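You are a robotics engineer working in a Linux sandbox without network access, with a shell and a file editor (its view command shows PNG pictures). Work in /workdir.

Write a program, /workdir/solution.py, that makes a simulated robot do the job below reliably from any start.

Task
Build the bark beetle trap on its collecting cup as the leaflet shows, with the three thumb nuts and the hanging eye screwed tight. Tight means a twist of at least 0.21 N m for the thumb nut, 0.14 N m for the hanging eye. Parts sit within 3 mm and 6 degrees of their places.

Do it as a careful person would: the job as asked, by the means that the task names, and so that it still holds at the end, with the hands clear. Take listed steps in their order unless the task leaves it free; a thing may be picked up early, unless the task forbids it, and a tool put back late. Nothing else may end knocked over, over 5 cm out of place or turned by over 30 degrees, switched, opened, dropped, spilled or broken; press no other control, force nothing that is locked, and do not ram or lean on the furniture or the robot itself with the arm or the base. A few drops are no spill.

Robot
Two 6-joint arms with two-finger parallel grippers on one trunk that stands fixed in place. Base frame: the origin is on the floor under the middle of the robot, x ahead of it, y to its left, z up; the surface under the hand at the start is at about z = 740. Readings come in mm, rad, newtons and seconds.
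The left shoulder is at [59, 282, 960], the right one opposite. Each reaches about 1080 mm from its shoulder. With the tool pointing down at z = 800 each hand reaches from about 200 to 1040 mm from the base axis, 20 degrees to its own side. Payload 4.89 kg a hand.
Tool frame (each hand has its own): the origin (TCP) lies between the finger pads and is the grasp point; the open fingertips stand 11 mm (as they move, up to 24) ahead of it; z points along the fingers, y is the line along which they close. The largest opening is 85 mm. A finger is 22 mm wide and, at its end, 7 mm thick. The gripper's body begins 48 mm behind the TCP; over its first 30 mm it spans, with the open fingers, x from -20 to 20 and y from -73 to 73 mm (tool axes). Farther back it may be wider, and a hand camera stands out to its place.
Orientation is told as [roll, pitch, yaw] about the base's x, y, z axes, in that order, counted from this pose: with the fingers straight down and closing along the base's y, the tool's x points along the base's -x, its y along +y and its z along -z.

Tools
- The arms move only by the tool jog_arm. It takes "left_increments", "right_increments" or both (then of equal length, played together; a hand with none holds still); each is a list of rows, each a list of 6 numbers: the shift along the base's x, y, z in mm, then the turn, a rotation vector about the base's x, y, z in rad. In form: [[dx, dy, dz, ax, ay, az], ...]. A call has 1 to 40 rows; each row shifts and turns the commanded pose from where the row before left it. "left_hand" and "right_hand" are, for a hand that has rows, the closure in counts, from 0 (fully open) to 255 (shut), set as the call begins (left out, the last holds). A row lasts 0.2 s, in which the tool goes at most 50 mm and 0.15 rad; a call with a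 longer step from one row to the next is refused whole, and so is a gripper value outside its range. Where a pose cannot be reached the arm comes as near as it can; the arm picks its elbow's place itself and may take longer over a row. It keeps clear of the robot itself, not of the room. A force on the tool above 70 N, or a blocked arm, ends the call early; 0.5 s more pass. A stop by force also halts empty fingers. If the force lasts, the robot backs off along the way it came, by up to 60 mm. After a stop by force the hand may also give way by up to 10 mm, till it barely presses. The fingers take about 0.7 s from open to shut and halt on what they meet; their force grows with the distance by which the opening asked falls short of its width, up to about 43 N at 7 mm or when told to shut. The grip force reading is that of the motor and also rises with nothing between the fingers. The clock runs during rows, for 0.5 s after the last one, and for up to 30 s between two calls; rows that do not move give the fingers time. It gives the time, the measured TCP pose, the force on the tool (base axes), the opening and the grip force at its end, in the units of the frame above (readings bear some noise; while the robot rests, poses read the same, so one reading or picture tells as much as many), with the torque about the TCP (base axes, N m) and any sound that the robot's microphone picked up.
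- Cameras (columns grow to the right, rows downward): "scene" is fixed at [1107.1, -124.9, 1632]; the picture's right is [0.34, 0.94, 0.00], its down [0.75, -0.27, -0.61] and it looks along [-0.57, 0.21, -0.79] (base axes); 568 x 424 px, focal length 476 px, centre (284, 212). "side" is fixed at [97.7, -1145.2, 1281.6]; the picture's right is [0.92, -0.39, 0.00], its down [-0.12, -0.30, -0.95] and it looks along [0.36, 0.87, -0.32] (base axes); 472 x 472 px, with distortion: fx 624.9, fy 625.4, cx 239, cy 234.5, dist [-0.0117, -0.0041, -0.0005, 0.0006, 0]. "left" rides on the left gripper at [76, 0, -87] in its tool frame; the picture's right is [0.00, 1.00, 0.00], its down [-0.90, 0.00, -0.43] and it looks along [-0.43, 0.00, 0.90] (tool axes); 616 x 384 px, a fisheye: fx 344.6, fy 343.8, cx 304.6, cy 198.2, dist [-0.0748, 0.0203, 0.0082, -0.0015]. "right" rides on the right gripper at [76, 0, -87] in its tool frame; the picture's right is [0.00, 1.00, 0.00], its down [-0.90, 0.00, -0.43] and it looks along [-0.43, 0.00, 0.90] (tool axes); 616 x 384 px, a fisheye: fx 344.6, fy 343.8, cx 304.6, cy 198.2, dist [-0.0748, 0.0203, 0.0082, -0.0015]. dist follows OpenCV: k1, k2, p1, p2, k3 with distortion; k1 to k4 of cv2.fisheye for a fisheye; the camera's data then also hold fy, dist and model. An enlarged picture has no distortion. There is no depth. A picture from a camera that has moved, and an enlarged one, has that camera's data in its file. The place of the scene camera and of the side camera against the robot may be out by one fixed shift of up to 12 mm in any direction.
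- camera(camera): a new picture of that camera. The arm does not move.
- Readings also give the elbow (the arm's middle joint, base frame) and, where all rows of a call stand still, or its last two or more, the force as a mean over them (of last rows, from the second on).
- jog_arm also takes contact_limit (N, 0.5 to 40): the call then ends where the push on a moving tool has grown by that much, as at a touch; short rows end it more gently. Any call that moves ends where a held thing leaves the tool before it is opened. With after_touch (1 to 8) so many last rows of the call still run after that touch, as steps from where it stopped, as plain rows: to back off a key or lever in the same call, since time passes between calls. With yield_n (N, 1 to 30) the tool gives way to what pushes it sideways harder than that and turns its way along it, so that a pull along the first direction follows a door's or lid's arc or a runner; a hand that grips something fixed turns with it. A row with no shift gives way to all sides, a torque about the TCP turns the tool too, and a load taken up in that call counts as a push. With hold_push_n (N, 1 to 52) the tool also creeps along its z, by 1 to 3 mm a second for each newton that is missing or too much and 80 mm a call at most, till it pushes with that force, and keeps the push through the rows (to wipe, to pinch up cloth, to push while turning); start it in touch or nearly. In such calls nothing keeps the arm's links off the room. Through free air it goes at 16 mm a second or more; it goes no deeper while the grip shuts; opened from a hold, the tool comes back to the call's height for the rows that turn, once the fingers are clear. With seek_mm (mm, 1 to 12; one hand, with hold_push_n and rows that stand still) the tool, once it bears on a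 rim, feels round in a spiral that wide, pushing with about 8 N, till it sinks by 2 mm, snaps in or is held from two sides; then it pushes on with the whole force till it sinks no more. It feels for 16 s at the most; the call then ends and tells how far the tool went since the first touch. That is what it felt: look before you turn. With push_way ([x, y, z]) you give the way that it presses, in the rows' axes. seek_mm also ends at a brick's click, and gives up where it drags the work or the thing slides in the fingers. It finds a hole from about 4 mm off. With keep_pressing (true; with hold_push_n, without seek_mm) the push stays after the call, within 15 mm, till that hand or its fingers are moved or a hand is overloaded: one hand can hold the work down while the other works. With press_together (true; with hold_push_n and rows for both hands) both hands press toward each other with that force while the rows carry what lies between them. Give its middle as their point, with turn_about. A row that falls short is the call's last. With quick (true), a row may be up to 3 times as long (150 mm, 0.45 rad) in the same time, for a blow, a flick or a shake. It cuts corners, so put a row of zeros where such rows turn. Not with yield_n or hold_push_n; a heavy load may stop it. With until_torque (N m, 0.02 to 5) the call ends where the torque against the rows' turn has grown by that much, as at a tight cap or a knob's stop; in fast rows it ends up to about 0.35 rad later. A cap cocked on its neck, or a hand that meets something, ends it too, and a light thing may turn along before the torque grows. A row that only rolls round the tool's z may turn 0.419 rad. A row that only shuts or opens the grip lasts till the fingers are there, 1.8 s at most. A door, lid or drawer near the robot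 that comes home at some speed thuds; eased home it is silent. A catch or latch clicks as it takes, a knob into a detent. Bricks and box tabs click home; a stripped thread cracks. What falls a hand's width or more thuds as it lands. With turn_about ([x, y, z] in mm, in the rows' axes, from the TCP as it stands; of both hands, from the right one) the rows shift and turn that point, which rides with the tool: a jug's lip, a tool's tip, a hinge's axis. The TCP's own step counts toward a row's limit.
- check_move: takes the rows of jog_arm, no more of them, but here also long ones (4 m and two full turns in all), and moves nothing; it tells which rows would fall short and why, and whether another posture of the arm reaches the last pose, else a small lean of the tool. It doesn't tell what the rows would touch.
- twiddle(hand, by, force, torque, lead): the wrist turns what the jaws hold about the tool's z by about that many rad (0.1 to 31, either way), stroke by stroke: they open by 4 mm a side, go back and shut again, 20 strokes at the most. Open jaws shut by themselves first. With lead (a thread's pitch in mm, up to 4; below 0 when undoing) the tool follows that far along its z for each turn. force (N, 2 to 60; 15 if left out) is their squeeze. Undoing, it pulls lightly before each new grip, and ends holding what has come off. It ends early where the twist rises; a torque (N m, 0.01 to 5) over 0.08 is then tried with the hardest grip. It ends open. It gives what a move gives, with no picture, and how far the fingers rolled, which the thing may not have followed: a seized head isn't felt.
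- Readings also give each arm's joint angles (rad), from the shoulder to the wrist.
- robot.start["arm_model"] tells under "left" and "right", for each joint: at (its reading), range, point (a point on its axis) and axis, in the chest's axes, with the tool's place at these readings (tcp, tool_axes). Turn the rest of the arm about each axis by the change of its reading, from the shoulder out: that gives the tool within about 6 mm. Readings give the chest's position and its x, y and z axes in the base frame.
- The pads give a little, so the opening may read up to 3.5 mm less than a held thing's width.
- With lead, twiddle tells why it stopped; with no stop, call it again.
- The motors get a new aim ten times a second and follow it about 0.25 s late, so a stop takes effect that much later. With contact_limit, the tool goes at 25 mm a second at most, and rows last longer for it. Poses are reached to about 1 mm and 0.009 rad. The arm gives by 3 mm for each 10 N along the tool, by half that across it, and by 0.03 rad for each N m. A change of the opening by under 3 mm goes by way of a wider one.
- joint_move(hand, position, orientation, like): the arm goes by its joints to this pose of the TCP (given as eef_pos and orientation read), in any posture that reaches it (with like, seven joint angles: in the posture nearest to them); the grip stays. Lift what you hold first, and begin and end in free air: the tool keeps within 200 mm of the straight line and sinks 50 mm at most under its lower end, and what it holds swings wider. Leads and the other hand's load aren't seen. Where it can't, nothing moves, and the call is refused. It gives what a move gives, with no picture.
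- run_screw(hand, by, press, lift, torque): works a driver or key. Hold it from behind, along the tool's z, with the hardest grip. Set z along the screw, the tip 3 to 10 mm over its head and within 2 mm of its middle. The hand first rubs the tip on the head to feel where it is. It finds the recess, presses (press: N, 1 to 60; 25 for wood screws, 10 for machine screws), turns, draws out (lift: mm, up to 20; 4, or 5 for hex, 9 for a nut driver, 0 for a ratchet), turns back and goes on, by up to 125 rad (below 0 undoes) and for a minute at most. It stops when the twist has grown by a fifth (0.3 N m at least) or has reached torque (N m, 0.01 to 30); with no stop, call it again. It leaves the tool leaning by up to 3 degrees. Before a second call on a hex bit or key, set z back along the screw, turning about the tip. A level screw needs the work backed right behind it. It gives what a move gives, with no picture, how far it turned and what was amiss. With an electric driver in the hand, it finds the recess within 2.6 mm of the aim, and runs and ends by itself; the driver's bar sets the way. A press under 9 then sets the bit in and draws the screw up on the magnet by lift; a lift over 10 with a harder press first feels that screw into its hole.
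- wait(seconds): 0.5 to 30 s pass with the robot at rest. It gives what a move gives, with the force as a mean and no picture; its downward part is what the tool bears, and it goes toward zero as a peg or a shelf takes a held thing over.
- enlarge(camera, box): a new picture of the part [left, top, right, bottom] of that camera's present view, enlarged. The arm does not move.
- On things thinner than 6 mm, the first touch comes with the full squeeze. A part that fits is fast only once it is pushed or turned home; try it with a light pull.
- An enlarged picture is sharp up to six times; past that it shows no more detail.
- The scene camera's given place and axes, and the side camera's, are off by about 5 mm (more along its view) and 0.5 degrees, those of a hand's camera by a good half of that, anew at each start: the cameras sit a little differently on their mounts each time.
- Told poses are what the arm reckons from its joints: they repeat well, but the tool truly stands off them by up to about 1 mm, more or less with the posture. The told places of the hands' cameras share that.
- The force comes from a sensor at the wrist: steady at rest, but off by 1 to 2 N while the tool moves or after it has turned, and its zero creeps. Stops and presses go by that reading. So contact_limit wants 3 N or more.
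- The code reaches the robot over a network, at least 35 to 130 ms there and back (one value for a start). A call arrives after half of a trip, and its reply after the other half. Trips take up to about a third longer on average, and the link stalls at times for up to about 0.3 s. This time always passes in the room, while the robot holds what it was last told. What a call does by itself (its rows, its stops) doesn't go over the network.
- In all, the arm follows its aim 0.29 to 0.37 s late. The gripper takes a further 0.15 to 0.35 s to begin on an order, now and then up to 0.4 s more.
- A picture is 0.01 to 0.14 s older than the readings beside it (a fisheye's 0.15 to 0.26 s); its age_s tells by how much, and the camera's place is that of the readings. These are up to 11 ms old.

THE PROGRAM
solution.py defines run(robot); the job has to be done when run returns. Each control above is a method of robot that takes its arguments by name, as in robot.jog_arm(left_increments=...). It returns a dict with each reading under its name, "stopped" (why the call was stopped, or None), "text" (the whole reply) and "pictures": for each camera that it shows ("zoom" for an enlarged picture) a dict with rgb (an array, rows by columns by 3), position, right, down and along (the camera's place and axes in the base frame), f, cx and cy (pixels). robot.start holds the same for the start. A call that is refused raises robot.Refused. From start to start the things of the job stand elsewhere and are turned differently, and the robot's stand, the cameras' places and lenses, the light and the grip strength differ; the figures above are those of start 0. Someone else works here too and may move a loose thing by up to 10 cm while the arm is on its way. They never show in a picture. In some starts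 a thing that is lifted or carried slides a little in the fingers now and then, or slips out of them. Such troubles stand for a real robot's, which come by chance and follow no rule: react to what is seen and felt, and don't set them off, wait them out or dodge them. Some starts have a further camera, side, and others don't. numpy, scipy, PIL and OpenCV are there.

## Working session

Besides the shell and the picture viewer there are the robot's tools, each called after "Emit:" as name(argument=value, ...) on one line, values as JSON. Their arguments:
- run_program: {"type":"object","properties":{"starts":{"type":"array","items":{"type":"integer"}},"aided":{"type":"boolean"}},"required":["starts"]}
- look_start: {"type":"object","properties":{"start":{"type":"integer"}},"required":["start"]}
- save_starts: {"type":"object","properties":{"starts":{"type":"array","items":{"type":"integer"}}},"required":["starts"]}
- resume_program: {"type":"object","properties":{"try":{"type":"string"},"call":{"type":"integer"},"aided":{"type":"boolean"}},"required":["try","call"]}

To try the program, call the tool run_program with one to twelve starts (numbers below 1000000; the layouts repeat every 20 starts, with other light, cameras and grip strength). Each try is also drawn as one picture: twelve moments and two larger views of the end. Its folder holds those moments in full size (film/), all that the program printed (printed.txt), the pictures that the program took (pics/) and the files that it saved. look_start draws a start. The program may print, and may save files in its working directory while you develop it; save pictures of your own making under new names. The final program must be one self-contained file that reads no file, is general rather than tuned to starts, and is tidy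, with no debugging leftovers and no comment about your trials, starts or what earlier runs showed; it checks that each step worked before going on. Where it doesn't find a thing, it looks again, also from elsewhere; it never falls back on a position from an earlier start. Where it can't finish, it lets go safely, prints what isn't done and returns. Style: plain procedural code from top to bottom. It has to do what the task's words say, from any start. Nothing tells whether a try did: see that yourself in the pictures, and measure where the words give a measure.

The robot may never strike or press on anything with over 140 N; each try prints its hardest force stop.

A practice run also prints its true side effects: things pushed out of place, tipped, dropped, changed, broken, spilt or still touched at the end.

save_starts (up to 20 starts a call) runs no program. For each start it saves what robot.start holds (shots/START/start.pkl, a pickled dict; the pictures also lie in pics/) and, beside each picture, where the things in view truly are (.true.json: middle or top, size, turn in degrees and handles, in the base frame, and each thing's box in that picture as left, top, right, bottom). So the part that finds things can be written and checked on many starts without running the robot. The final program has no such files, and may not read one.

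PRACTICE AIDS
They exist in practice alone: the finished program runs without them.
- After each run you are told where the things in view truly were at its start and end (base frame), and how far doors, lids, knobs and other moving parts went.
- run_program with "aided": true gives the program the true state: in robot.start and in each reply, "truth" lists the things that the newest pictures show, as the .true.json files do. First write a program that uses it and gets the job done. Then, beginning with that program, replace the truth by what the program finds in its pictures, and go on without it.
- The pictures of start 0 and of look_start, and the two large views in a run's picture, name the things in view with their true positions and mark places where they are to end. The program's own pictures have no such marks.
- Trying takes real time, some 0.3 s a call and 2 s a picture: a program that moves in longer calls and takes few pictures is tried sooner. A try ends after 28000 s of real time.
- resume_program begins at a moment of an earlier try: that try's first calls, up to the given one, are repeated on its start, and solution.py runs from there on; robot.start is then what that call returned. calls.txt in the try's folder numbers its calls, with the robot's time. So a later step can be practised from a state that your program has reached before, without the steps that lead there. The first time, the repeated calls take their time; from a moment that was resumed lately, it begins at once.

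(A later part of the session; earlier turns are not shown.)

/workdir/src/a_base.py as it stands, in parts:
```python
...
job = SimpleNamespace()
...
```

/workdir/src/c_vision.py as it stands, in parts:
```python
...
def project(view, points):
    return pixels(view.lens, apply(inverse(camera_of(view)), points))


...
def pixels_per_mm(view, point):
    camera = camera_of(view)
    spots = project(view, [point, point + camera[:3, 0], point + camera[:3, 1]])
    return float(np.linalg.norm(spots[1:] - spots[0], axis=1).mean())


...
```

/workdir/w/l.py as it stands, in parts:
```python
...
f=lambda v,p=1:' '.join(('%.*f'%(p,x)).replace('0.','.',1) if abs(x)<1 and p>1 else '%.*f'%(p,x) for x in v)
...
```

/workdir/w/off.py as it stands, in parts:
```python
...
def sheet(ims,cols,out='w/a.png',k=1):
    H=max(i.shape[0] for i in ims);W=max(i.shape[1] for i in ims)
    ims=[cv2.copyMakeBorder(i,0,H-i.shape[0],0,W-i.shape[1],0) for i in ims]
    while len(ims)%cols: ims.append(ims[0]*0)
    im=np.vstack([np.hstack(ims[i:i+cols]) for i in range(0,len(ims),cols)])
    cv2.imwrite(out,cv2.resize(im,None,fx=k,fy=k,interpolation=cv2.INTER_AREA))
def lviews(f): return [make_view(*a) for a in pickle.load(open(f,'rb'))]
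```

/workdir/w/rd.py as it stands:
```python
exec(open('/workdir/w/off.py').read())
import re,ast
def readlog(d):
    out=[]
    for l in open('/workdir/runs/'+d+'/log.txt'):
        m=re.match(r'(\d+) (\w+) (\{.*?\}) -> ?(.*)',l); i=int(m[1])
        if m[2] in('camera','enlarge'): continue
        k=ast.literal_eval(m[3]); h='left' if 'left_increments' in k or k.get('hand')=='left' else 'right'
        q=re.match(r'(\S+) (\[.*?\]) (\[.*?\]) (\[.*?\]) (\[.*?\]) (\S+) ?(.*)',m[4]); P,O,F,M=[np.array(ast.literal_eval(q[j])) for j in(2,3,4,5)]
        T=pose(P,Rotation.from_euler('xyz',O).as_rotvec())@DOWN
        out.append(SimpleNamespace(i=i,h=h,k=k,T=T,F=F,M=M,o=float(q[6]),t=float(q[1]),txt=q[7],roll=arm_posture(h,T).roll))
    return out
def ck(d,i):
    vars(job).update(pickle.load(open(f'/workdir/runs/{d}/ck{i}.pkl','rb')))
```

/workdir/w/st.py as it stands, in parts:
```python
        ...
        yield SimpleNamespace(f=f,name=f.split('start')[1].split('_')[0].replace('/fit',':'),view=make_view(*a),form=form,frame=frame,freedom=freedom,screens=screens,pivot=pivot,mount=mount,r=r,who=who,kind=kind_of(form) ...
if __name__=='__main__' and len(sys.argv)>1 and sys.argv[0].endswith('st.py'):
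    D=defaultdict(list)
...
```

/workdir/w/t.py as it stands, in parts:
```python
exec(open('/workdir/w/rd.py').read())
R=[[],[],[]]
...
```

Emit:
run_program(starts=[62,64,69,74,78,61,63,66,67,70,72,75])

```text
start 62: the program ran to its end; ended at 1029 s after 489 calls; force stops 0; side effects: trap eye on the floor; trap nut0 was dropped, not set down; trap eye was dropped, not set down; picture: runs/023_start62/film.png
truly, at the start (base frame, mm): collecting cup middle [763.0, 54.0, 868.0], turned -89.0 degrees; trap funnel middle [649.0, 501.0, 772.0], turned -85.0 degrees; trap funnel middle [673.0, 283.0, 772.0], turned -61.0 degrees; trap funnel middle [843.0, 270.0, 772.0], turned -61.0 degrees; short spacer middle [875.0, 105.0, 760.0], turned -112.0 degrees; short spacer middle [637.0, 96.0, 760.0], turned 148.0 degrees; short spacer middle [577.0, -245.0, 760.0], turned 24.0 degrees; short spacer middle [875.0, -390.0, 760.0], turned -96.0 degrees; short spacer middle [748.0, -383.0, 760.0], turned 180.0 degrees; short spacer middle [836.0, -386.0, 760.0], turned -3.0 degrees; long spacer middle [887.0, -220.0, 765.0], turned -157.0 degrees; long spacer middle [857.0, -343.0, 769.0], turned 138.0 degrees; long spacer middle [887.0, -34.0, 765.0], turned -100.0 degrees; drain sieve middle [657.0, -293.0, 756.0], turned -90.0 degrees; lure holder middle [699.0, -132.0, 755.0], turned -78.0 degrees; lure vial middle [564.0, -107.0, 760.0], turned 100.0 degrees
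truly, at the end (base frame, mm): collecting cup middle [685.0, 47.0, 868.0], turned -89.0 degrees; trap funnel middle [649.0, 501.0, 772.0], turned -85.0 degrees; trap funnel middle [837.0, 370.0, 773.0], turned -39.0 degrees; trap funnel middle [843.0, 270.0, 772.0], turned -56.0 degrees; short spacer middle [751.0, -95.0, 751.0], turned 109.0 degrees; short spacer middle [818.0, -159.0, 764.0], turned 125.0 degrees; short spacer middle [577.0, -245.0, 760.0], turned 24.0 degrees; short spacer middle [875.0, -390.0, 760.0], turned -96.0 degrees; short spacer middle [748.0, -383.0, 760.0], turned 180.0 degrees; short spacer middle [836.0, -386.0, 760.0], turned -3.0 degrees; long spacer middle [887.0, -220.0, 765.0], turned -157.0 degrees; long spacer middle [856.0, -341.0, 769.0], turned 138.0 degrees; long spacer middle [887.0, -34.0, 765.0], turned -100.0 degrees; drain sieve middle [656.0, -291.0, 756.0], turned -90.0 degrees; lure holder middle [702.0, -146.0, 755.0], turned -77.0 degrees; lure vial middle [564.0, -107.0, 760.0], turned 100.0 degrees
cup [-78.62  -6.51  -0.44   0.    -0.     0.01] g0.00 g0.00
funnel g0.00 drop@104(z230,t0.4,s0.0) <118 funnel is not where it was> g0.68 drop@176(z225,t0.0,s0.0) <190 funnel is not where it was> <239 funnel is not where it was> <253 funnel is not where it was>
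eye g0.00 drop@265(z187,t0.0,s0.0) g0.00 drop@289(z315,t0.5,s0.0) <305 hanging eye is not where it was> <320 hanging eye is not where it was> <336 hanging eye is not where it was>
nut g0.01 drop@348(z345,t0.0,s0.35) g0.00 drop@371(z185,t0.5,s0.0) g0.01 OK
short g0.00 drop@411(z246,t0.6,s0.0) <422 her hand can take the short spacer from where i> <432 her hand can take the short spacer from where i> <447 short spacer is not where it was>
holder g0.00 drop@460(z311,t0.6,s0.0) g0.00 OK

start 64: the program ran to its end; ended at 1097 s after 568 calls; force stops 0; side effects: none; picture: runs/023_start64/film.png
truly, at the start (base frame, mm): collecting cup middle [791.0, 64.0, 868.0], turned -1.0 degrees; trap funnel middle [685.0, 467.0, 772.0], turned -63.0 degrees; trap funnel middle [675.0, 295.0, 772.0], turned -63.0 degrees; trap funnel middle [844.0, 275.0, 772.0], turned -63.0 degrees; short spacer middle [631.0, 27.0, 760.0], turned 123.0 degrees; short spacer middle [947.0, 148.0, 760.0], turned -150.0 degrees; short spacer middle [677.0, 74.0, 760.0], turned 5.0 degrees; short spacer middle [826.0, -225.0, 764.0], turned -180.0 degrees; short spacer middle [792.0, -295.0, 764.0], turned -39.0 degrees; short spacer middle [790.0, -242.0, 764.0], turned -127.0 degrees; long spacer middle [901.0, 25.0, 765.0], turned -90.0 degrees; long spacer middle [905.0, -260.0, 765.0], turned 96.0 degrees; long spacer middle [570.0, -365.0, 765.0], turned 175.0 degrees; drain sieve middle [657.0, -293.0, 756.0], turned -90.0 degrees; lure holder middle [681.0, -143.0, 755.0], turned -90.0 degrees; lure vial middle [736.0, -399.0, 760.0], turned 180.0 degrees
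truly, at the end (base frame, mm): collecting cup middle [687.0, 45.0, 868.0], turned -1.0 degrees; trap funnel middle [685.0, 467.0, 772.0], turned -63.0 degrees; trap funnel middle [619.0, 309.0, 768.0], turned -42.0 degrees; trap funnel middle [844.0, 275.0, 772.0], turned -63.0 degrees; short spacer middle [809.0, -122.0, 764.0], turned 108.0 degrees; short spacer middle [947.0, 148.0, 760.0], turned -150.0 degrees; short spacer middle [571.0, 139.0, 760.0], turned 9.0 degrees; short spacer middle [826.0, -225.0, 764.0], turned -180.0 degrees; short spacer middle [792.0, -295.0, 764.0], turned -39.0 degrees; short spacer middle [790.0, -242.0, 764.0], turned -127.0 degrees; long spacer middle [811.0, -41.0, 755.0], turned 29.0 degrees; long spacer middle [905.0, -260.0, 765.0], turned 96.0 degrees; long spacer middle [570.0, -365.0, 765.0], turned 175.0 degrees; drain sieve middle [657.0, -293.0, 756.0], turned -90.0 degrees; lure holder middle [708.0, -98.0, 759.0], turned -101.0 degrees; lure vial middle [736.0, -399.0, 760.0], turned 180.0 degrees
cup [-103.34  -19.83   -0.4     0.     -0.      0.01] g0.00 g0.00 g0.00
funnel g0.00 drop@121(z322,t0.3,s0.0) <135 funnel is not where it was> <185 funnel is not where it was> <234 funnel is not where it was> <284 funnel is not where it was> <331 her hand can take the funnel from where it is>
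eye g0.00 drop@342(z290,t0.0,s0.0) g0.01 drop@366(z259,t0.5,s0.0) <379 her hand can take the hanging eye from where it> <393 hanging eye is not where it was> <409 hanging eye is not where it was>
nut g0.01 drop@421(z345,t0.0,s0.35) <436 thumb nut is not where it was> <451 thumb nut is not where it was> <466 thumb nut is not where it was> <481 thumb nut is not where it was>
long g0.01 drop@492(z345,t0.5,s0.35) <503 her hand can take the long spacer from where it> <513 her hand can take the long spacer from where it> <528 long spacer is not where it was>
holder g0.00 drop@540(z345,t0.4,s0.35) g0.10 OK

start 69: the program ran to its end; ended at 858 s after 410 calls; force stops 0; side effects: trap funnel1 on the floor; trap nut2 was dropped, not set down; trap sieve was dropped, not set down; trap eye was dropped, not set down; picture: runs/023_start69/film.png
truly, at the start (base frame, mm): collecting cup middle [729.0, 59.0, 868.0], turned -118.0 degrees; trap funnel middle [693.0, 475.0, 772.0], turned -66.0 degrees; trap funnel middle [674.0, 303.0, 772.0], turned -66.0 degrees; trap funnel middle [841.0, 275.0, 772.0], turned -66.0 degrees; short spacer middle [881.0, 137.0, 760.0], turned -101.0 degrees; short spacer middle [740.0, -337.0, 764.0], turned -166.0 degrees; short spacer middle [727.0, -384.0, 760.0], turned 58.0 degrees; short spacer middle [849.0, 15.0, 760.0], turned 176.0 degrees; short spacer middle [900.0, -161.0, 760.0], turned 143.0 degrees; short spacer middle [768.0, -169.0, 764.0], turned -131.0 degrees; long spacer middle [922.0, 109.0, 765.0], turned 50.0 degrees; long spacer middle [590.0, 29.0, 765.0], turned 70.0 degrees; long spacer middle [674.0, -387.0, 765.0], turned -40.0 degrees; drain sieve middle [657.0, -293.0, 756.0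], turned -90.0 degrees; lure holder middle [680.0, -143.0, 755.0], turned -90.0 degrees; lure vial middle [785.0, -393.0, 760.0], turned -2.0 degrees
truly, at the end (base frame, mm): collecting cup middle [708.0, 15.0, 868.0], turned -117.0 degrees; trap funnel middle [689.0, 461.0, 772.0], turned -144.0 degrees; trap funnel middle [318.0, 231.0, 28.0], turned -24.0 degrees; trap funnel middle [764.0, 284.0, 783.0], turned -98.0 degrees; short spacer middle [881.0, 137.0, 760.0], turned -101.0 degrees; short spacer middle [740.0, -337.0, 764.0], turned -166.0 degrees; short spacer middle [727.0, -384.0, 760.0], turned 58.0 degrees; short spacer middle [661.0, -84.0, 764.0], turned 38.0 degrees; short spacer middle [900.0, -161.0, 760.0], turned 143.0 degrees; short spacer middle [768.0, -169.0, 764.0], turned -131.0 degrees; long spacer middle [922.0, 109.0, 765.0], turned 50.0 degrees; long spacer middle [590.0, 29.0, 765.0], turned 70.0 degrees; long spacer middle [674.0, -387.0, 765.0], turned -40.0 degrees; drain sieve middle [651.0, -261.0, 756.0], turned -90.0 degrees; lure holder middle [680.0, -143.0, 755.0], turned -90.0 degrees; lure vial middle [785.0, -393.0, 760.0], turned -2.0 degrees
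cup [-20.54 -43.57  -0.4    0.    -0.     0.02] g0.00
funnel g0.00 drop@89(z345,t0.6,s0.35) g0.78 drop@109(z345,t0.0,s0.35) <119 her hand can take the funnel from where it is> <131 funnel is not where it was> <144 funnel is not where it was> g0.64 drop@165(z334,t0.5,s0.0)
eye g0.01 drop@177(z345,t0.0,s0.35) g1.57 g0.00 drop@217(z345,t0.6,s0.35) <230 hanging eye needs another grip> <231 her hand can take the hanging eye from where it> <243 hanging eye needs another grip>
nut g0.01 drop@255(z345,t0.0,s0.35) g0.01 drop@278(z331,t0.6,s0.0) <291 her hand can take the thumb nut from where it i> <305 thumb nut is not where it was> <317 her hand can take the thumb nut from where it i>
short g0.00 drop@328(z322,t0.6,s0.0) g0.00 OK
sieve g0.01 drop@381(z328,t0.7,s0.0) g0.01 OK

start 74: the program ran to its end; ended at 969 s after 473 calls; force stops 0; side effects: trap nut0 was dropped, not set down; trap eye was dropped, not set down; picture: runs/023_start74/film.png
truly, at the start (base frame, mm): collecting cup middle [663.0, 72.0, 868.0], turned -79.0 degrees; trap funnel middle [637.0, 478.0, 772.0], turned -63.0 degrees; trap funnel middle [628.0, 306.0, 772.0], turned -63.0 degrees; trap funnel middle [797.0, 286.0, 772.0], turned -63.0 degrees; short spacer middle [849.0, -167.0, 760.0], turned -28.0 degrees; short spacer middle [518.0, -301.0, 760.0], turned 76.0 degrees; short spacer middle [875.0, 89.0, 760.0], turned 20.0 degrees; short spacer middle [836.0, -17.0, 760.0], turned -20.0 degrees; short spacer middle [755.0, -75.0, 764.0], turned 120.0 degrees; short spacer middle [805.0, -174.0, 764.0], turned -45.0 degrees; long spacer middle [875.0, 137.0, 765.0], turned -167.0 degrees; long spacer middle [514.0, -251.0, 765.0], turned 85.0 degrees;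 long spacer middle [790.0, 21.0, 765.0], turned 60.0 degrees; drain sieve middle [621.0, -292.0, 756.0], turned -145.0 degrees; lure holder middle [631.0, -143.0, 755.0], turned -90.0 degrees; lure vial middle [746.0, -381.0, 760.0], turned 4.0 degrees
truly, at the end (base frame, mm): collecting cup middle [653.0, 76.0, 868.0], turned -79.0 degrees; trap funnel middle [637.0, 479.0, 772.0], turned -63.0 degrees; trap funnel middle [665.0, 282.0, 780.0], turned 133.0 degrees; trap funnel middle [798.0, 286.0, 772.0], turned -63.0 degrees; short spacer middle [853.0, -159.0, 760.0], turned -29.0 degrees; short spacer middle [518.0, -301.0, 760.0], turned 76.0 degrees; short spacer middle [875.0, 89.0, 760.0], turned 20.0 degrees; short spacer middle [836.0, -17.0, 760.0], turned -20.0 degrees; short spacer middle [753.0, -84.0, 764.0], turned 95.0 degrees; short spacer middle [805.0, -174.0, 764.0], turned -45.0 degrees; long spacer middle [875.0, 137.0, 765.0], turned -167.0 degrees; long spacer middle [514.0, -251.0, 765.0], turned 85.0 degrees; long spacer middle [848.0, -285.0, 747.0], turned 177.0 degrees; drain sieve middle [621.0, -292.0, 756.0], turned -144.0 degrees; lure holder middle [625.0, -133.0, 755.0], turned -91.0 degrees; lure vial middle [746.0, -381.0, 760.0], turned 4.0 degrees
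cup [-9.2   3.96 -0.45  0.   -0.    0.01] g0.00
funnel g0.00 drop@88(z345,t0.5,s0.35) <101 funnel is not where it was> g0.79 drop@159(z339,t0.0,s0.0) <170 her hand can take the funnel from where it is> <182 funnel is not where it was> g0.86 drop@203(z247,t0.6,s0.0)
eye g0.01 drop@216(z315,t0.0,s0.0) g0.00 drop@239(z343,t0.6,s0.0) <253 hanging eye is not where it was> <268 hanging eye is not where it was> <316 her hand can take the hanging eye from where it>
nut g0.01 drop@327(z345,t0.0,s0.35) g0.00 drop@349(z345,t0.6,s0.35) g0.01 g0.00 OK
long g0.00 drop@401(z345,t0.5,s0.35) <412 her hand can take the long spacer from where it> <422 her hand can take the long spacer from where it> <433 her hand can take the long spacer from where it>
holder g0.00 drop@444(z267,t0.3,s0.0) g0.00 OK

start 78: the program ran to its end; ended at 878 s after 414 calls; force stops 0; side effects: none; picture: runs/023_start78/film.png
truly, at the start (base frame, mm): collecting cup middle [639.0, 57.0, 868.0], turned 86.0 degrees; trap funnel middle [444.0, 497.0, 772.0], turned 76.0 degrees; trap funnel middle [398.0, 274.0, 772.0], turned 137.0 degrees; trap funnel middle [641.0, 259.0, 772.0], turned -61.0 degrees; short spacer middle [428.0, 41.0, 760.0], turned 55.0 degrees; short spacer middle [601.0, -398.0, 760.0], turned 103.0 degrees; short spacer middle [583.0, -301.0, 764.0], turned -106.0 degrees; short spacer middle [393.0, 87.0, 760.0], turned -55.0 degrees; short spacer middle [385.0, -164.0, 760.0], turned -11.0 degrees; short spacer middle [687.0, -96.0, 760.0], turned -45.0 degrees; long spacer middle [533.0, -275.0, 769.0], turned 33.0 degrees; long spacer middle [662.0, -284.0, 769.0], turned -65.0 degrees; long spacer middle [561.0, -402.0, 765.0], turned 160.0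 degrees; drain sieve middle [457.0, -293.0, 756.0], turned -90.0 degrees; lure holder middle [481.0, -143.0, 755.0], turned -90.0 degrees; lure vial middle [704.0, -138.0, 760.0], turned 19.0 degrees
truly, at the end (base frame, mm): collecting cup middle [628.0, 60.0, 868.0], turned 87.0 degrees; trap funnel middle [444.0, 497.0, 772.0], turned 76.0 degrees; trap funnel middle [398.0, 274.0, 772.0], turned 137.0 degrees; trap funnel middle [709.0, 394.0, 776.0], turned -45.0 degrees; short spacer middle [428.0, 41.0, 760.0], turned 55.0 degrees; short spacer middle [601.0, -398.0, 760.0], turned 103.0 degrees; short spacer middle [728.0, -404.0, 747.0], turned -143.0 degrees; short spacer middle [393.0, 87.0, 760.0], turned -55.0 degrees; short spacer middle [385.0, -164.0, 760.0], turned -11.0 degrees; short spacer middle [692.0, -96.0, 760.0], turned -44.0 degrees; long spacer middle [635.0, -367.0, 747.0], turned 88.0 degrees; long spacer middle [704.0, -366.0, 747.0], turned -133.0 degrees; long spacer middle [561.0, -402.0, 765.0], turned 160.0 degrees; drain sieve middle [487.0, -307.0, 757.0], turned -103.0 degrees; lure holder middle [480.0, -118.0, 760.0], turned -83.0 degrees; lure vial middle [729.0, -131.0, 750.0], turned -44.0 degrees
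cup [-10.73   3.2   -0.47  -0.     0.     0.02] <67 collecting cup is not where it was.> g0.00
funnel g0.01 drop@94(z212,t0.3,s0.0) <108 funnel is not where it was> <121 funnel is not where it was> <167 her hand can take the funnel from where it is> <177 her hand can take the funnel from where it is> <189 funnel is not where it was>
eye g0.00 drop@200(z345,t0.0,s0.35) <212 her hand can take the hanging eye from where it> <227 hanging eye is not where it was> <242 hanging eye is not where it was> <254 her hand can take the hanging eye from where it>
nut g0.01 drop@265(z237,t0.0,s0.0) g0.01 drop@288(z345,t0.5,s0.35) <300 her hand can take the thumb nut from where it i> <313 thumb nut is not where it was> <327 thumb nut needs another grip>
vial g0.02 drop@339(z264,t0.4,s0.0) <352 her hand can take the lure vial from where it i> <363 her hand can take the lure vial from where it i> <374 her hand can take the lure vial from where it i>
holder g0.00 drop@385(z325,t0.5,s0.0) g0.15 OK

start 61: the program ran to its end; ended at 1082 s after 568 calls; force stops 0; side effects: trap sieve was dropped, not set down; trap eye was dropped, not set down; trap nut2 was dropped, not set down; picture: runs/023_start61/film.png
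truly, at the start (base frame, mm): collecting cup middle [527.0, 1.0, 868.0], turned 85.0 degrees; trap funnel middle [470.0, 403.0, 772.0], turned 54.0 degrees; trap funnel middle [455.0, 192.0, 772.0], turned 151.0 degrees; trap funnel middle [697.0, 212.0, 772.0], turned -60.0 degrees; short spacer middle [806.0, 68.0, 760.0], turned 54.0 degrees; short spacer middle [429.0, -274.0, 760.0], turned 148.0 degrees; short spacer middle [753.0, -261.0, 760.0], turned 17.0 degrees; short spacer middle [704.0, -358.0, 764.0], turned 150.0 degrees; short spacer middle [695.0, -253.0, 764.0], turned -23.0 degrees; short spacer middle [577.0, -450.0, 760.0], turned 158.0 degrees; long spacer middle [669.0, -414.0, 765.0], turned -35.0 degrees; long spacer middle [635.0, -87.0, 765.0], turned 29.0 degrees; long spacer middle [420.0, -22.0, 765.0], turned 77.0 degrees; drain sieve middle [495.0, -358.0, 756.0], turned -136.0 degrees; lure holder middle [530.0, -193.0, 755.0], turned -90.0 degrees; lure vial middle [675.0, -17.0, 760.0], turned -78.0 degrees
truly, at the end (base frame, mm): collecting cup middle [526.0, 1.0, 868.0], turned 85.0 degrees; trap funnel middle [470.0, 403.0, 772.0], turned 55.0 degrees; trap funnel middle [407.0, 217.0, 776.0], turned -145.0 degrees; trap funnel middle [697.0, 212.0, 772.0], turned -60.0 degrees; short spacer middle [739.0, -11.0, 747.0], turned -92.0 degrees; short spacer middle [429.0, -274.0, 760.0], turned 148.0 degrees; short spacer middle [753.0, -261.0, 760.0], turned 17.0 degrees; short spacer middle [675.0, -361.0, 751.0], turned -86.0 degrees; short spacer middle [695.0, -253.0, 764.0], turned -23.0 degrees; short spacer middle [577.0, -450.0, 760.0], turned 158.0 degrees; long spacer middle [669.0, -414.0, 765.0], turned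 -35.0 degrees; long spacer middle [582.0, -96.0, 747.0], turned -93.0 degrees; long spacer middle [420.0, -22.0, 765.0], turned 77.0 degrees; drain sieve middle [489.0, -428.0, 760.0], turned -166.0 degrees; lure holder middle [530.0, -193.0, 755.0], turned -90.0 degrees; lure vial middle [675.0, -17.0, 760.0], turned -78.0 degrees
cup [0. 0. 0. 0. 0. 0.]
funnel g0.01 drop@75(z285,t0.4,s0.0) <122 her hand can take the funnel from where it is> <135 funnel is not where it was> <181 her hand can take the funnel from where it is> <195 funnel is not where it was> <241 her hand can take the funnel from where it is>
eye g0.01 drop@252(z274,t0.0,s0.0) g0.00 drop@275(z243,t0.3,s0.0) <289 hanging eye is not where it was> <338 hanging eye is not where it was> <388 hanging eye is not where it was>
nut g0.01 drop@401(z234,t0.0,s0.0) g0.01 drop@425(z330,t0.7,s0.0) g0.00 g0.00 OK
short g0.00 drop@478(z345,t0.7,s0.35) <488 her hand can take the short spacer from where i> <498 her hand can take the short spacer from where i> <509 her hand can take the short spacer from where i>
sieve g0.00 drop@540(z267,t0.5,s0.0) g0.18 OK

start 63: the program ran to its end; ended at 1259 s after 673 calls; force stops 0; side effects: trap short2 on the floor; trap lure on the floor; trap nut1 on the floor; trap sieve was dropped, not set down; trap eye was dropped, not set down; trap nut1 was dropped, not set down; picture: runs/023_start63/film.png
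truly, at the start (base frame, mm): collecting cup middle [548.0, 10.0, 868.0], turned -91.0 degrees; trap funnel middle [467.0, 395.0, 772.0], turned -62.0 degrees; trap funnel middle [414.0, 185.0, 772.0], turned 101.0 degrees; trap funnel middle [630.0, 205.0, 772.0], turned -62.0 degrees; short spacer middle [356.0, -289.0, 760.0], turned 84.0 degrees; short spacer middle [702.0, -397.0, 760.0], turned 54.0 degrees; short spacer middle [524.0, -445.0, 760.0], turned 111.0 degrees; short spacer middle [689.0, -49.0, 760.0], turned -145.0 degrees; short spacer middle [563.0, -451.0, 760.0], turned -18.0 degrees; short spacer middle [689.0, -190.0, 760.0], turned -153.0 degrees; long spacer middle [438.0, 37.0, 765.0], turned -143.0 degrees; long spacer middle [604.0, -462.0, 765.0], turned -122.0 degrees; long spacer middle [392.0, -438.0, 765.0], turned 179.0 degrees; drain sieve middle [457.0, -343.0, 756.0], turned -90.0 degrees; lure holder middle [481.0, -193.0, 755.0], turned -90.0 degrees; lure vial middle [482.0, -440.0, 760.0], turned 58.0 degrees
truly, at the end (base frame, mm): collecting cup middle [548.0, 10.0, 868.0], turned -91.0 degrees; trap funnel middle [467.0, 395.0, 772.0], turned -62.0 degrees; trap funnel middle [393.0, 112.0, 771.0], turned 132.0 degrees; trap funnel middle [630.0, 205.0, 772.0], turned -62.0 degrees; short spacer middle [356.0, -289.0, 760.0], turned 84.0 degrees; short spacer middle [702.0, -397.0, 760.0], turned 54.0 degrees; short spacer middle [927.0, -521.0, 7.0], turned -110.0 degrees; short spacer middle [689.0, -49.0, 760.0], turned -145.0 degrees; short spacer middle [565.0, -451.0, 760.0], turned -19.0 degrees; short spacer middle [689.0, -190.0, 760.0], turned -153.0 degrees; long spacer middle [438.0, 37.0, 765.0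], turned -143.0 degrees; long spacer middle [604.0, -462.0, 765.0], turned -122.0 degrees; long spacer middle [392.0, -438.0, 765.0], turned 179.0 degrees; drain sieve middle [444.0, -353.0, 757.0], turned 18.0 degrees; lure holder middle [481.0, -193.0, 755.0], turned -90.0 degrees; lure vial middle [376.0, -829.0, 10.0], turned -10.0 degrees
cup [0. 0. 0. 0. 0. 0.] <41 collecting cup is not where it was.>
funnel g0.00 drop@84(z307,t0.5,s0.0) <98 funnel is not where it was> <108 her hand can take the funnel from where it is> <153 her hand can take the funnel from where it is> <166 funnel is not where it was> <176 her hand can take the funnel from where it is>
eye g0.01 drop@187(z197,t0.0,s0.0) g0.01 drop@211(z214,t0.4,s0.0) <227 hanging eye is not where it was> <243 hanging eye is not where it was> <256 hanging eye is not where it was>
nut g0.01 drop@269(z299,t0.0,s0.0) g0.00 drop@292(z345,t0.5,s0.35) <343 thumb nut is not where it was> <357 right arm did not get where it was sent (it fel> <360 right arm did not get where it was sent (it fel>
vial g0.02 drop@371(z310,t0.5,s0.0) <422 lure vial is not where it was> <436 lure vial is not where it was> <449 lure vial is not where it was>
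sieve g0.01 drop@467(z309,t0.3,s0.0) <483 drain sieve is not where it was> <576 drain sieve is not where it was> <671 rain sieve is to be seen>

start 66: the program ran to its end; ended at 634 s after 300 calls; force stops 0; side effects: trap eye was dropped, not set down; trap sieve was dropped, not set down; trap nut2 was dropped, not set down; picture: runs/023_start66/film.png
truly, at the start (base frame, mm): collecting cup middle [583.0, 49.0, 868.0], turned -76.0 degrees; trap funnel middle [490.0, 460.0, 772.0], turned -58.0 degrees; trap funnel middle [442.0, 277.0, 772.0], turned 5.0 degrees; trap funnel middle [714.0, 246.0, 772.0], turned -7.0 degrees; short spacer middle [708.0, -66.0, 760.0], turned -47.0 degrees; short spacer middle [710.0, -123.0, 760.0], turned 175.0 degrees; short spacer middle [694.0, -11.0, 760.0], turned -5.0 degrees; short spacer middle [583.0, -269.0, 764.0], turned -36.0 degrees; short spacer middle [656.0, -182.0, 764.0], turned -108.0 degrees; short spacer middle [618.0, -75.0, 764.0], turned 100.0 degrees; long spacer middle [601.0, -337.0, 769.0], turned -143.0 degrees; long spacer middle [702.0, -356.0, 765.0], turned -81.0 degrees; long spacer middle [383.0, -118.0, 765.0], turned -12.0 degrees; drain sieve middle [442.0, -287.0, 756.0], turned -81.0 degrees; lure holder middle [481.0, -143.0, 755.0], turned -90.0 degrees; lure vial middle [420.0, 78.0, 760.0], turned -28.0 degrees
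truly, at the end (base frame, mm): collecting cup middle [582.0, 50.0, 868.0], turned -76.0 degrees; trap funnel middle [490.0, 460.0, 772.0], turned -58.0 degrees; trap funnel middle [442.0, 277.0, 772.0], turned 5.0 degrees; trap funnel middle [673.0, -16.0, 774.0], turned -50.0 degrees; short spacer middle [708.0, -83.0, 760.0], turned -49.0 degrees; short spacer middle [710.0, -123.0, 760.0], turned 175.0 degrees; short spacer middle [747.0, -16.0, 747.0], turned -156.0 degrees; short spacer middle [583.0, -269.0, 764.0], turned -36.0 degrees; short spacer middle [656.0, -182.0, 764.0], turned -108.0 degrees; short spacer middle [618.0, -77.0, 751.0], turned 54.0 degrees; long spacer middle [601.0, -337.0, 769.0], turned -143.0 degrees; long spacer middle [702.0, -356.0, 765.0], turned -81.0 degrees; long spacer middle [383.0, -118.0, 765.0], turned -12.0 degrees; drain sieve middle [491.0, -197.0, 756.0], turned -72.0 degrees; lure holder middle [475.0, -129.0, 755.0], turned -89.0 degrees; lure vial middle [420.0, 78.0, 760.0], turned -28.0 degrees
cup [0. 0. 0. 0. 0. 0.]
funnel g0.00 drop@75(z345,t0.4,s0.0) <88 funnel is not where it was> <98 her hand can take the funnel from where it is> <107 her hand can take the funnel from where it is> <116 her hand can take the funnel from where it is> <125 her hand can take the funnel from where it is>
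eye g0.00 drop@136(z206,t0.0,s0.0) OK
nut g0.01 drop@154(z341,t0.0,s0.0) g0.01 drop@178(z263,t0.6,s0.0) <198 hand met something beside the thumb nut> <206 hand met something beside the thumb nut> <207 her hand can take the thumb nut from where it i>
short <210 short spacer needs another grip> <214 short spacer is not where it was> <233 hand met something beside the short spacer> <241 hand met something beside the short spacer>
sieve g0.01 drop@272(z345,t0.4,s0.35) g0.01 OK

start 67: the program ran to its end; ended at 983 s after 481 calls; force stops 0; side effects: none; picture: runs/023_start67/film.png
truly, at the start (base frame, mm): collecting cup middle [531.0, 17.0, 868.0], turned -15.0 degrees; trap funnel middle [472.0, 401.0, 772.0], turned -60.0 degrees; trap funnel middle [403.0, 206.0, 772.0], turned 165.0 degrees; trap funnel middle [667.0, 211.0, 772.0], turned 93.0 degrees; short spacer middle [626.0, -203.0, 764.0], turned 85.0 degrees; short spacer middle [694.0, -247.0, 760.0], turned -130.0 degrees; short spacer middle [669.0, 7.0, 760.0], turned -9.0 degrees; short spacer middle [539.0, -454.0, 760.0], turned -25.0 degrees; short spacer middle [603.0, -289.0, 764.0], turned -95.0 degrees; short spacer middle [578.0, -417.0, 760.0], turned 64.0 degrees; long spacer middle [732.0, 88.0, 765.0], turned -169.0 degrees; long spacer middle [374.0, -396.0, 765.0], turned 70.0 degrees; long spacer middle [635.0, -92.0, 765.0], turned 114.0 degrees; drain sieve middle [457.0, -343.0, 756.0], turned -90.0 degrees; lure holder middle [481.0, -193.0, 755.0], turned -90.0 degrees; lure vial middle [676.0, -463.0, 760.0], turned -113.0 degrees
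truly, at the end (base frame, mm): collecting cup middle [531.0, 17.0, 868.0], turned -15.0 degrees; trap funnel middle [472.0, 401.0, 772.0], turned -58.0 degrees; trap funnel middle [432.0, 318.0, 807.0], turned 155.0 degrees; trap funnel middle [667.0, 211.0, 772.0], turned 93.0 degrees; short spacer middle [626.0, -203.0, 764.0], turned 85.0 degrees; short spacer middle [694.0, -247.0, 760.0], turned -130.0 degrees; short spacer middle [671.0, 9.0, 760.0], turned -13.0 degrees; short spacer middle [539.0, -454.0, 760.0], turned -25.0 degrees; short spacer middle [603.0, -289.0, 764.0], turned -95.0 degrees; short spacer middle [578.0, -417.0, 760.0], turned 64.0 degrees; long spacer middle [732.0, 88.0, 765.0], turned -169.0 degrees; long spacer middle [374.0, -396.0, 765.0], turned 70.0 degrees; long spacer middle [658.0, -4.0, 747.0], turned -134.0 degrees; drain sieve middle [457.0, -343.0, 756.0], turned -90.0 degrees; lure holder middle [496.0, -232.0, 755.0], turned -130.0 degrees; lure vial middle [676.0, -463.0, 760.0], turned -113.0 degrees
cup [0. 0. 0. 0. 0. 0.]
funnel g0.00 drop@75(z345,t0.4,s0.35) <88 funnel is not where it was> <101 funnel is not where it was> <114 funnel is not where it was> <124 her hand can take the funnel from where it is> <169 her hand can take the funnel from where it is>
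eye g0.01 drop@179(z345,t0.0,s0.35) <195 hanging eye is not where it was> <209 hanging eye is not where it was> <224 hanging eye is not where it was> <240 hanging eye is not where it was>
nut g0.01 drop@252(z345,t0.0,s0.35) g0.01 g0.01 drop@291(z206,t0.3,s0.0) <302 her hand can take the thumb nut from where it i> <348 her hand can take the thumb nut from where it i> <359 her hand can take the thumb nut from where it i>
long g0.00 drop@370(z278,t0.5,s0.0) <419 her hand can take the long spacer from where it> <430 her hand can take the long spacer from where it> <441 her hand can take the long spacer from where it>
holder g0.00 drop@452(z315,t0.3,s0.0) g0.00 OK

start 70: the program ran to its end; ended at 609 s after 280 calls; force stops 1, the hardest at 70 N; side effects: trap eye was dropped, not set down; trap roof was dropped, not set down; trap nut0 was dropped, not set down; picture: runs/023_start70/film.png
truly, at the start (base frame, mm): collecting cup middle [641.0, 11.0, 868.0], turned -89.0 degrees; trap funnel middle [475.0, 424.0, 772.0], turned -78.0 degrees; trap funnel middle [536.0, 220.0, 772.0], turned -52.0 degrees; trap funnel middle [721.0, 209.0, 772.0], turned 97.0 degrees; short spacer middle [576.0, -268.0, 764.0], turned 152.0 degrees; short spacer middle [495.0, -34.0, 760.0], turned 123.0 degrees; short spacer middle [763.0, 5.0, 760.0], turned -50.0 degrees; short spacer middle [539.0, 49.0, 760.0], turned 150.0 degrees; short spacer middle [737.0, -182.0, 760.0], turned 64.0 degrees; short spacer middle [411.0, -220.0, 760.0], turned 64.0 degrees; long spacer middle [753.0, -77.0, 765.0], turned -179.0 degrees; long spacer middle [477.0, -446.0, 765.0], turned 40.0 degrees; long spacer middle [759.0, -449.0, 765.0], turned 151.0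 degrees; drain sieve middle [507.0, -343.0, 756.0], turned -90.0 degrees; lure holder middle [531.0, -193.0, 755.0], turned -90.0 degrees; lure vial middle [426.0, -164.0, 760.0], turned -129.0 degrees
truly, at the end (base frame, mm): collecting cup middle [641.0, 13.0, 868.0], turned -91.0 degrees; trap funnel middle [475.0, 424.0, 772.0], turned -78.0 degrees; trap funnel middle [561.0, 147.0, 768.0], turned -59.0 degrees; trap funnel middle [767.0, 189.0, 782.0], turned 154.0 degrees; short spacer middle [576.0, -268.0, 764.0], turned 152.0 degrees; short spacer middle [429.0, 63.0, 760.0], turned 82.0 degrees; short spacer middle [763.0, 5.0, 760.0], turned -50.0 degrees; short spacer middle [475.0, -7.0, 747.0], turned -43.0 degrees; short spacer middle [737.0, -182.0, 760.0], turned 64.0 degrees; short spacer middle [411.0, -220.0, 760.0], turned 64.0 degrees; long spacer middle [753.0, -77.0, 765.0], turned -179.0 degrees; long spacer middle [477.0, -446.0, 765.0], turned 40.0 degrees; long spacer middle [759.0, -449.0, 765.0], turned 151.0 degrees; drain sieve middle [507.0, -343.0, 756.0], turned -90.0 degrees; lure holder middle [531.0, -193.0, 755.0], turned -90.0 degrees; lure vial middle [426.0, -164.0, 760.0], turned -129.0 degrees
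cup [0. 0. 0. 0. 0. 0.]
funnel g0.00 drop@75(z345,t0.3,s0.35) <88 funnel is not where it was> <100 left arm did not get where it was sent (stopped> <103 left arm did not get where it was sent (it fell> <107 left arm did not get where it was sent (it fell> <111 left arm did not get where it was sent (it fell>
eye g0.01 drop@125(z284,t0.0,s0.0) OK
nut g0.01 drop@143(z220,t0.0,s0.0) g0.01 drop@166(z345,t0.4,s0.35) g0.01 OK
short g0.00 drop@204(z345,t0.5,s0.35) <214 her hand can take the short spacer from where i> g1.57 OK
roof g0.00 drop@252(z345,t0.4,s0.35) g0.11 OK

start 72: the program ran to its end; ended at 814 s after 395 calls; force stops 0; side effects: trap sieve was dropped, not set down; trap eye was dropped, not set down; trap nut1 was dropped, not set down; picture: runs/023_start72/film.png
truly, at the start (base frame, mm): collecting cup middle [573.0, 14.0, 868.0], turned -88.0 degrees; trap funnel middle [416.0, 438.0, 772.0], turned 44.0 degrees; trap funnel middle [480.0, 222.0, 772.0], turned -58.0 degrees; trap funnel middle [741.0, 75.0, 768.0], turned -82.0 degrees; short spacer middle [708.0, -332.0, 760.0], turned 124.0 degrees; short spacer middle [375.0, -33.0, 760.0], turned 131.0 degrees; short spacer middle [699.0, -117.0, 760.0], turned -86.0 degrees; short spacer middle [578.0, -133.0, 764.0], turned 127.0 degrees; short spacer middle [533.0, -457.0, 760.0], turned 109.0 degrees; short spacer middle [592.0, -170.0, 764.0], turned 125.0 degrees; long spacer middle [642.0, -118.0, 769.0], turned -100.0 degrees; long spacer middle [457.0, 45.0, 765.0], turned 30.0 degrees; long spacer middle [449.0, -416.0, 765.0], turned -63.0 degrees; drain sieve middle [457.0, -343.0, 756.0], turned -90.0 degrees; lure holder middle [481.0, -193.0, 755.0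], turned -90.0 degrees; lure vial middle [709.0, -163.0, 760.0], turned -175.0 degrees
truly, at the end (base frame, mm): collecting cup middle [573.0, 14.0, 868.0], turned -89.0 degrees; trap funnel middle [416.0, 438.0, 772.0], turned 44.0 degrees; trap funnel middle [480.0, 222.0, 772.0], turned -58.0 degrees; trap funnel middle [1070.0, 169.0, 765.0], turned -13.0 degrees; short spacer middle [708.0, -332.0, 760.0], turned 124.0 degrees; short spacer middle [375.0, -33.0, 760.0], turned 131.0 degrees; short spacer middle [699.0, -117.0, 760.0], turned -86.0 degrees; short spacer middle [578.0, -133.0, 764.0], turned 127.0 degrees; short spacer middle [533.0, -457.0, 760.0], turned 109.0 degrees; short spacer middle [592.0, -170.0, 764.0], turned 125.0 degrees; long spacer middle [642.0, -118.0, 769.0], turned -100.0 degrees; long spacer middle [370.0, 49.0, 765.0], turned -173.0 degrees; long spacer middle [449.0, -416.0, 765.0], turned -63.0 degrees; drain sieve middle [500.0, -236.0, 758.0], turned -102.0 degrees; lure holder middle [480.0, -190.0, 755.0], turned -89.0 degrees; lure vial middle [709.0, -163.0, 760.0], turned -175.0 degrees
cup [0. 0. 0. 0. 0. 0.]
funnel g0.00 <73 left arm did not get where it was sent (stopped> g0.00 drop@96(z345,t0.4,s0.35) g0.00 drop@116(z345,t0.0,s0.35) <130 funnel is not where it was> <146 funnel is not where it was> <156 her hand can take the funnel from where it is>
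eye g0.01 drop@168(z201,t0.0,s0.0) g0.01 drop@192(z220,t0.7,s0.0) <209 hanging eye is not where it was> <223 hanging eye is not where it was> <237 hanging eye is not where it was>
nut g0.01 drop@250(z252,t0.0,s0.0) g0.01 drop@271(z345,t0.5,s0.35) <281 her hand can take the thumb nut from where it i> <290 her hand can take the thumb nut from where it i> <300 her hand can take the thumb nut from where it i>
long g0.00 drop@312(z325,t0.6,s0.0) g1.58 OK
sieve g0.00 drop@367(z345,t0.4,s0.35) g0.02 OK

start 75: the program ran to its end; ended at 1036 s after 517 calls; force stops 0; side effects: trap nut2 was dropped, not set down; trap roof was dropped, not set down; trap eye was dropped, not set down; picture: runs/023_start75/film.png
truly, at the start (base frame, mm): collecting cup middle [529.0, 31.0, 868.0], turned 21.0 degrees; trap funnel middle [483.0, 429.0, 772.0], turned -53.0 degrees; trap funnel middle [503.0, 257.0, 772.0], turned -53.0 degrees; trap funnel middle [673.0, 268.0, 772.0], turned -53.0 degrees; short spacer middle [708.0, -105.0, 760.0], turned -142.0 degrees; short spacer middle [667.0, -467.0, 760.0], turned -31.0 degrees; short spacer middle [561.0, -454.0, 760.0], turned 165.0 degrees; short spacer middle [708.0, 8.0, 760.0], turned 13.0 degrees; short spacer middle [367.0, -162.0, 760.0], turned 68.0 degrees; short spacer middle [708.0, -194.0, 760.0], turned 49.0 degrees; long spacer middle [392.0, 10.0, 765.0], turned -162.0 degrees; long spacer middle [597.0, -454.0, 765.0], turned -177.0 degrees; long spacer middle [374.0, 78.0, 765.0], turned -6.0 degrees; drain sieve middle [457.0, -343.0, 756.0], turned -90.0 degrees; lure holder middle [481.0, -193.0, 755.0], turned -90.0 degrees; lure vial middle [367.0, -351.0, 760.0], turned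 -74.0 degrees
truly, at the end (base frame, mm): collecting cup middle [529.0, 31.0, 868.0], turned 21.0 degrees; trap funnel middle [482.0, 430.0, 772.0], turned -47.0 degrees; trap funnel middle [564.0, 242.0, 772.0], turned 167.0 degrees; trap funnel middle [675.0, 268.0, 772.0], turned -57.0 degrees; short spacer middle [708.0, -105.0, 760.0], turned -142.0 degrees; short spacer middle [667.0, -467.0, 760.0], turned -31.0 degrees; short spacer middle [561.0, -454.0, 760.0], turned 165.0 degrees; short spacer middle [708.0, 8.0, 760.0], turned 13.0 degrees; short spacer middle [367.0, -162.0, 760.0], turned 68.0 degrees; short spacer middle [708.0, -194.0, 760.0], turned 49.0 degrees; long spacer middle [442.0, -14.0, 747.0], turned 11.0 degrees; long spacer middle [597.0, -454.0, 765.0], turned -177.0 degrees; long spacer middle [374.0, 78.0, 765.0], turned -6.0 degrees; drain sieve middle [453.0, -347.0, 756.0], turned -90.0 degrees; lure holder middle [478.0, -227.0, 755.0], turned -91.0 degrees; lure vial middle [367.0, -351.0, 760.0], turned -74.0 degrees
cup [0. 0. 0. 0. 0. 0.]
funnel g0.00 drop@75(z345,t0.7,s0.35) <88 funnel is not where it was> <138 funnel is not where it was> <187 funnel is not where it was> <234 her hand can take the funnel from where it is> <247 funnel is not where it was>
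eye g0.01 drop@258(z345,t0.0,s0.35) <277 hand met something beside the hanging eye> <278 her hand can take the hanging eye from where it> <289 her hand can take the hanging eye from where it> <339 hanging eye is not where it was>
nut g0.00 drop@351(z206,t0.0,s0.0) g0.01 drop@375(z229,t0.3,s0.0) <395 hand met something beside the thumb nut> g0.01 <404 right arm did not get where it was sent (stoppe> g0.01 OK
long g0.00 drop@442(z345,t0.3,s0.35) <453 her hand can take the long spacer from where it> <463 her hand can take the long spacer from where it> <474 her hand can take the long spacer from where it>
roof g0.00 drop@488(z205,t0.5,s0.0) g0.04 OK
```

```bash
cd /workdir; awk 'NF>2' /tmp/stress.txt; grep -H "left the tool" runs/0[12]*/log.txt | awk '{print $1}' | tr '\n' ' '; echo; python3 w/l.py 023_start72 72 73 | cut -c1-200;  python3 w/l.py 023_start75 401 404 | cut -c1-200; python3 w/l.py 023_start78 67 67;  python3 w/l.py 023_start63 41 41 | cut -c1-200
cat > w/dv.py <<'E'
exec(open('/workdir/w/rd.py').read())
def drops(kind):
    for d in sorted(glob.glob('/workdir/runs/023_*')):
        d=d.split('/')[-1]
        for m in re.finditer(r'drop (\w+) drop@(\d+)\((.*?)\)',open(f'/workdir/runs/{d}/trace.txt').read()):
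            if m[1] in kind:
                n=[int(f[-7:-4]) for f in sorted(glob.glob(f'/workdir/runs/{d}/views*.pkl')) if 0<int(f[-7:-4])-int(m[2])<20]
                if n: yield d,n[0],m[1],m[3]
if __name__=='__main__' and len(sys.argv)>1:
    ims=[]; R=int(sys.argv[2])
    for d,n,k,t in drops(sys.argv[1]):
        ck(d,f'r{n:03d}'); V=lviews(f'/workdir/runs/{d}/views{n:03d}.pkl'); v=V[1]; c=project(v,[(*job.last_seen[k][:2],750)])[0]; r=R*pixels_per_mm(v,np.array((*job.last_seen[k][:2],750)))
        im=cv2.resize(cv2.getRectSubPix(v.rgb[...,::-1].copy(),(int(2*r),int(2*r)),tuple(c)),(250,250),interpolation=cv2.INTER_AREA)
        cv2.putText(im,f'{d[9:]}:{n} {t}',(2,14),0,.45,(0,255,255),1); ims.append(im)
    sheet(ims,6)
E
python3 w/dv.py funnel 170
```

```text
1 5 FAIL neither hand can take the thumb nut from where it is
1 9 ey[4.3]
2 9 ey[5.0]
3 1 ey[3.7]
3 9 ey[5.1]
runs/020_start0/log.txt:398 runs/022_start42/log.txt:445 runs/022_start44/log.txt:61 runs/022_start44/log.txt:321 runs/022_start45/log.txt:486 runs/023_start72/log.txt:73 runs/023_start75/log.txt:404 
72 L 1x[0 0 0|0.00] o0 > 744.7 124.1 808.2 | -.00 -.01 -.31 F -1 0 1 M -.04 -.08 -.01 o 5.2  
73 L 11x[0 0 277|0.00]  > 746.4 124.4 1003.9 | -.00 -.01 -.31 F 2 0 -1 M -.02 .15 .00 o 0.0 row 9 : the held thing left the tool; ## sSetback: the left arm did not get where it was sent (stopped in ro
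401 R 3x[0 -2 -58|0.00]  > 636.2 -160.7 791.4 | .00 .00 -.79 F 0 -0 1 M .06 -.02 .04 o 40.4  
402 R 8x[0 1 -16|-0.00]  co5.0 > 636.3 -159.4 775.2 | .00 .00 -.79 F -0 -0 1 M .06 -.02 .02 o 40.4  
403 R 1x[0 0 0|0.00] o0 > 636.7 -159.1 776.1 | .00 .00 -.79 F 2 1 3 M .11 -.01 -.01 o 27.6  
404 R 12x[0 0 310|0.00]  > 637.4 -160.3 952.1 | .00 -.00 -.79 F -0 0 0 M -.06 -.06 .01 o 0.0 row 8 : the held thing left the tool; ## sSetback: the right arm did not get where it was sent (stopped in 
67 pic locate .53 [-.18 .56 -.24 2.4 3.33 -1.44] | locate .53 [ 1.7 -1.56 -1.25 2.78 -16.65 28.54] | ## sSetback: the collecting cup is not where it was. call 67
41 pic locate .54 [.26 .11 1.86 4.92 1.25 5.34] | locate .54 [ 2.77 .26 .9 4.15 -18.08 -23.7 ] | ## sSetback: the collecting cup is not where it was. call 41
```

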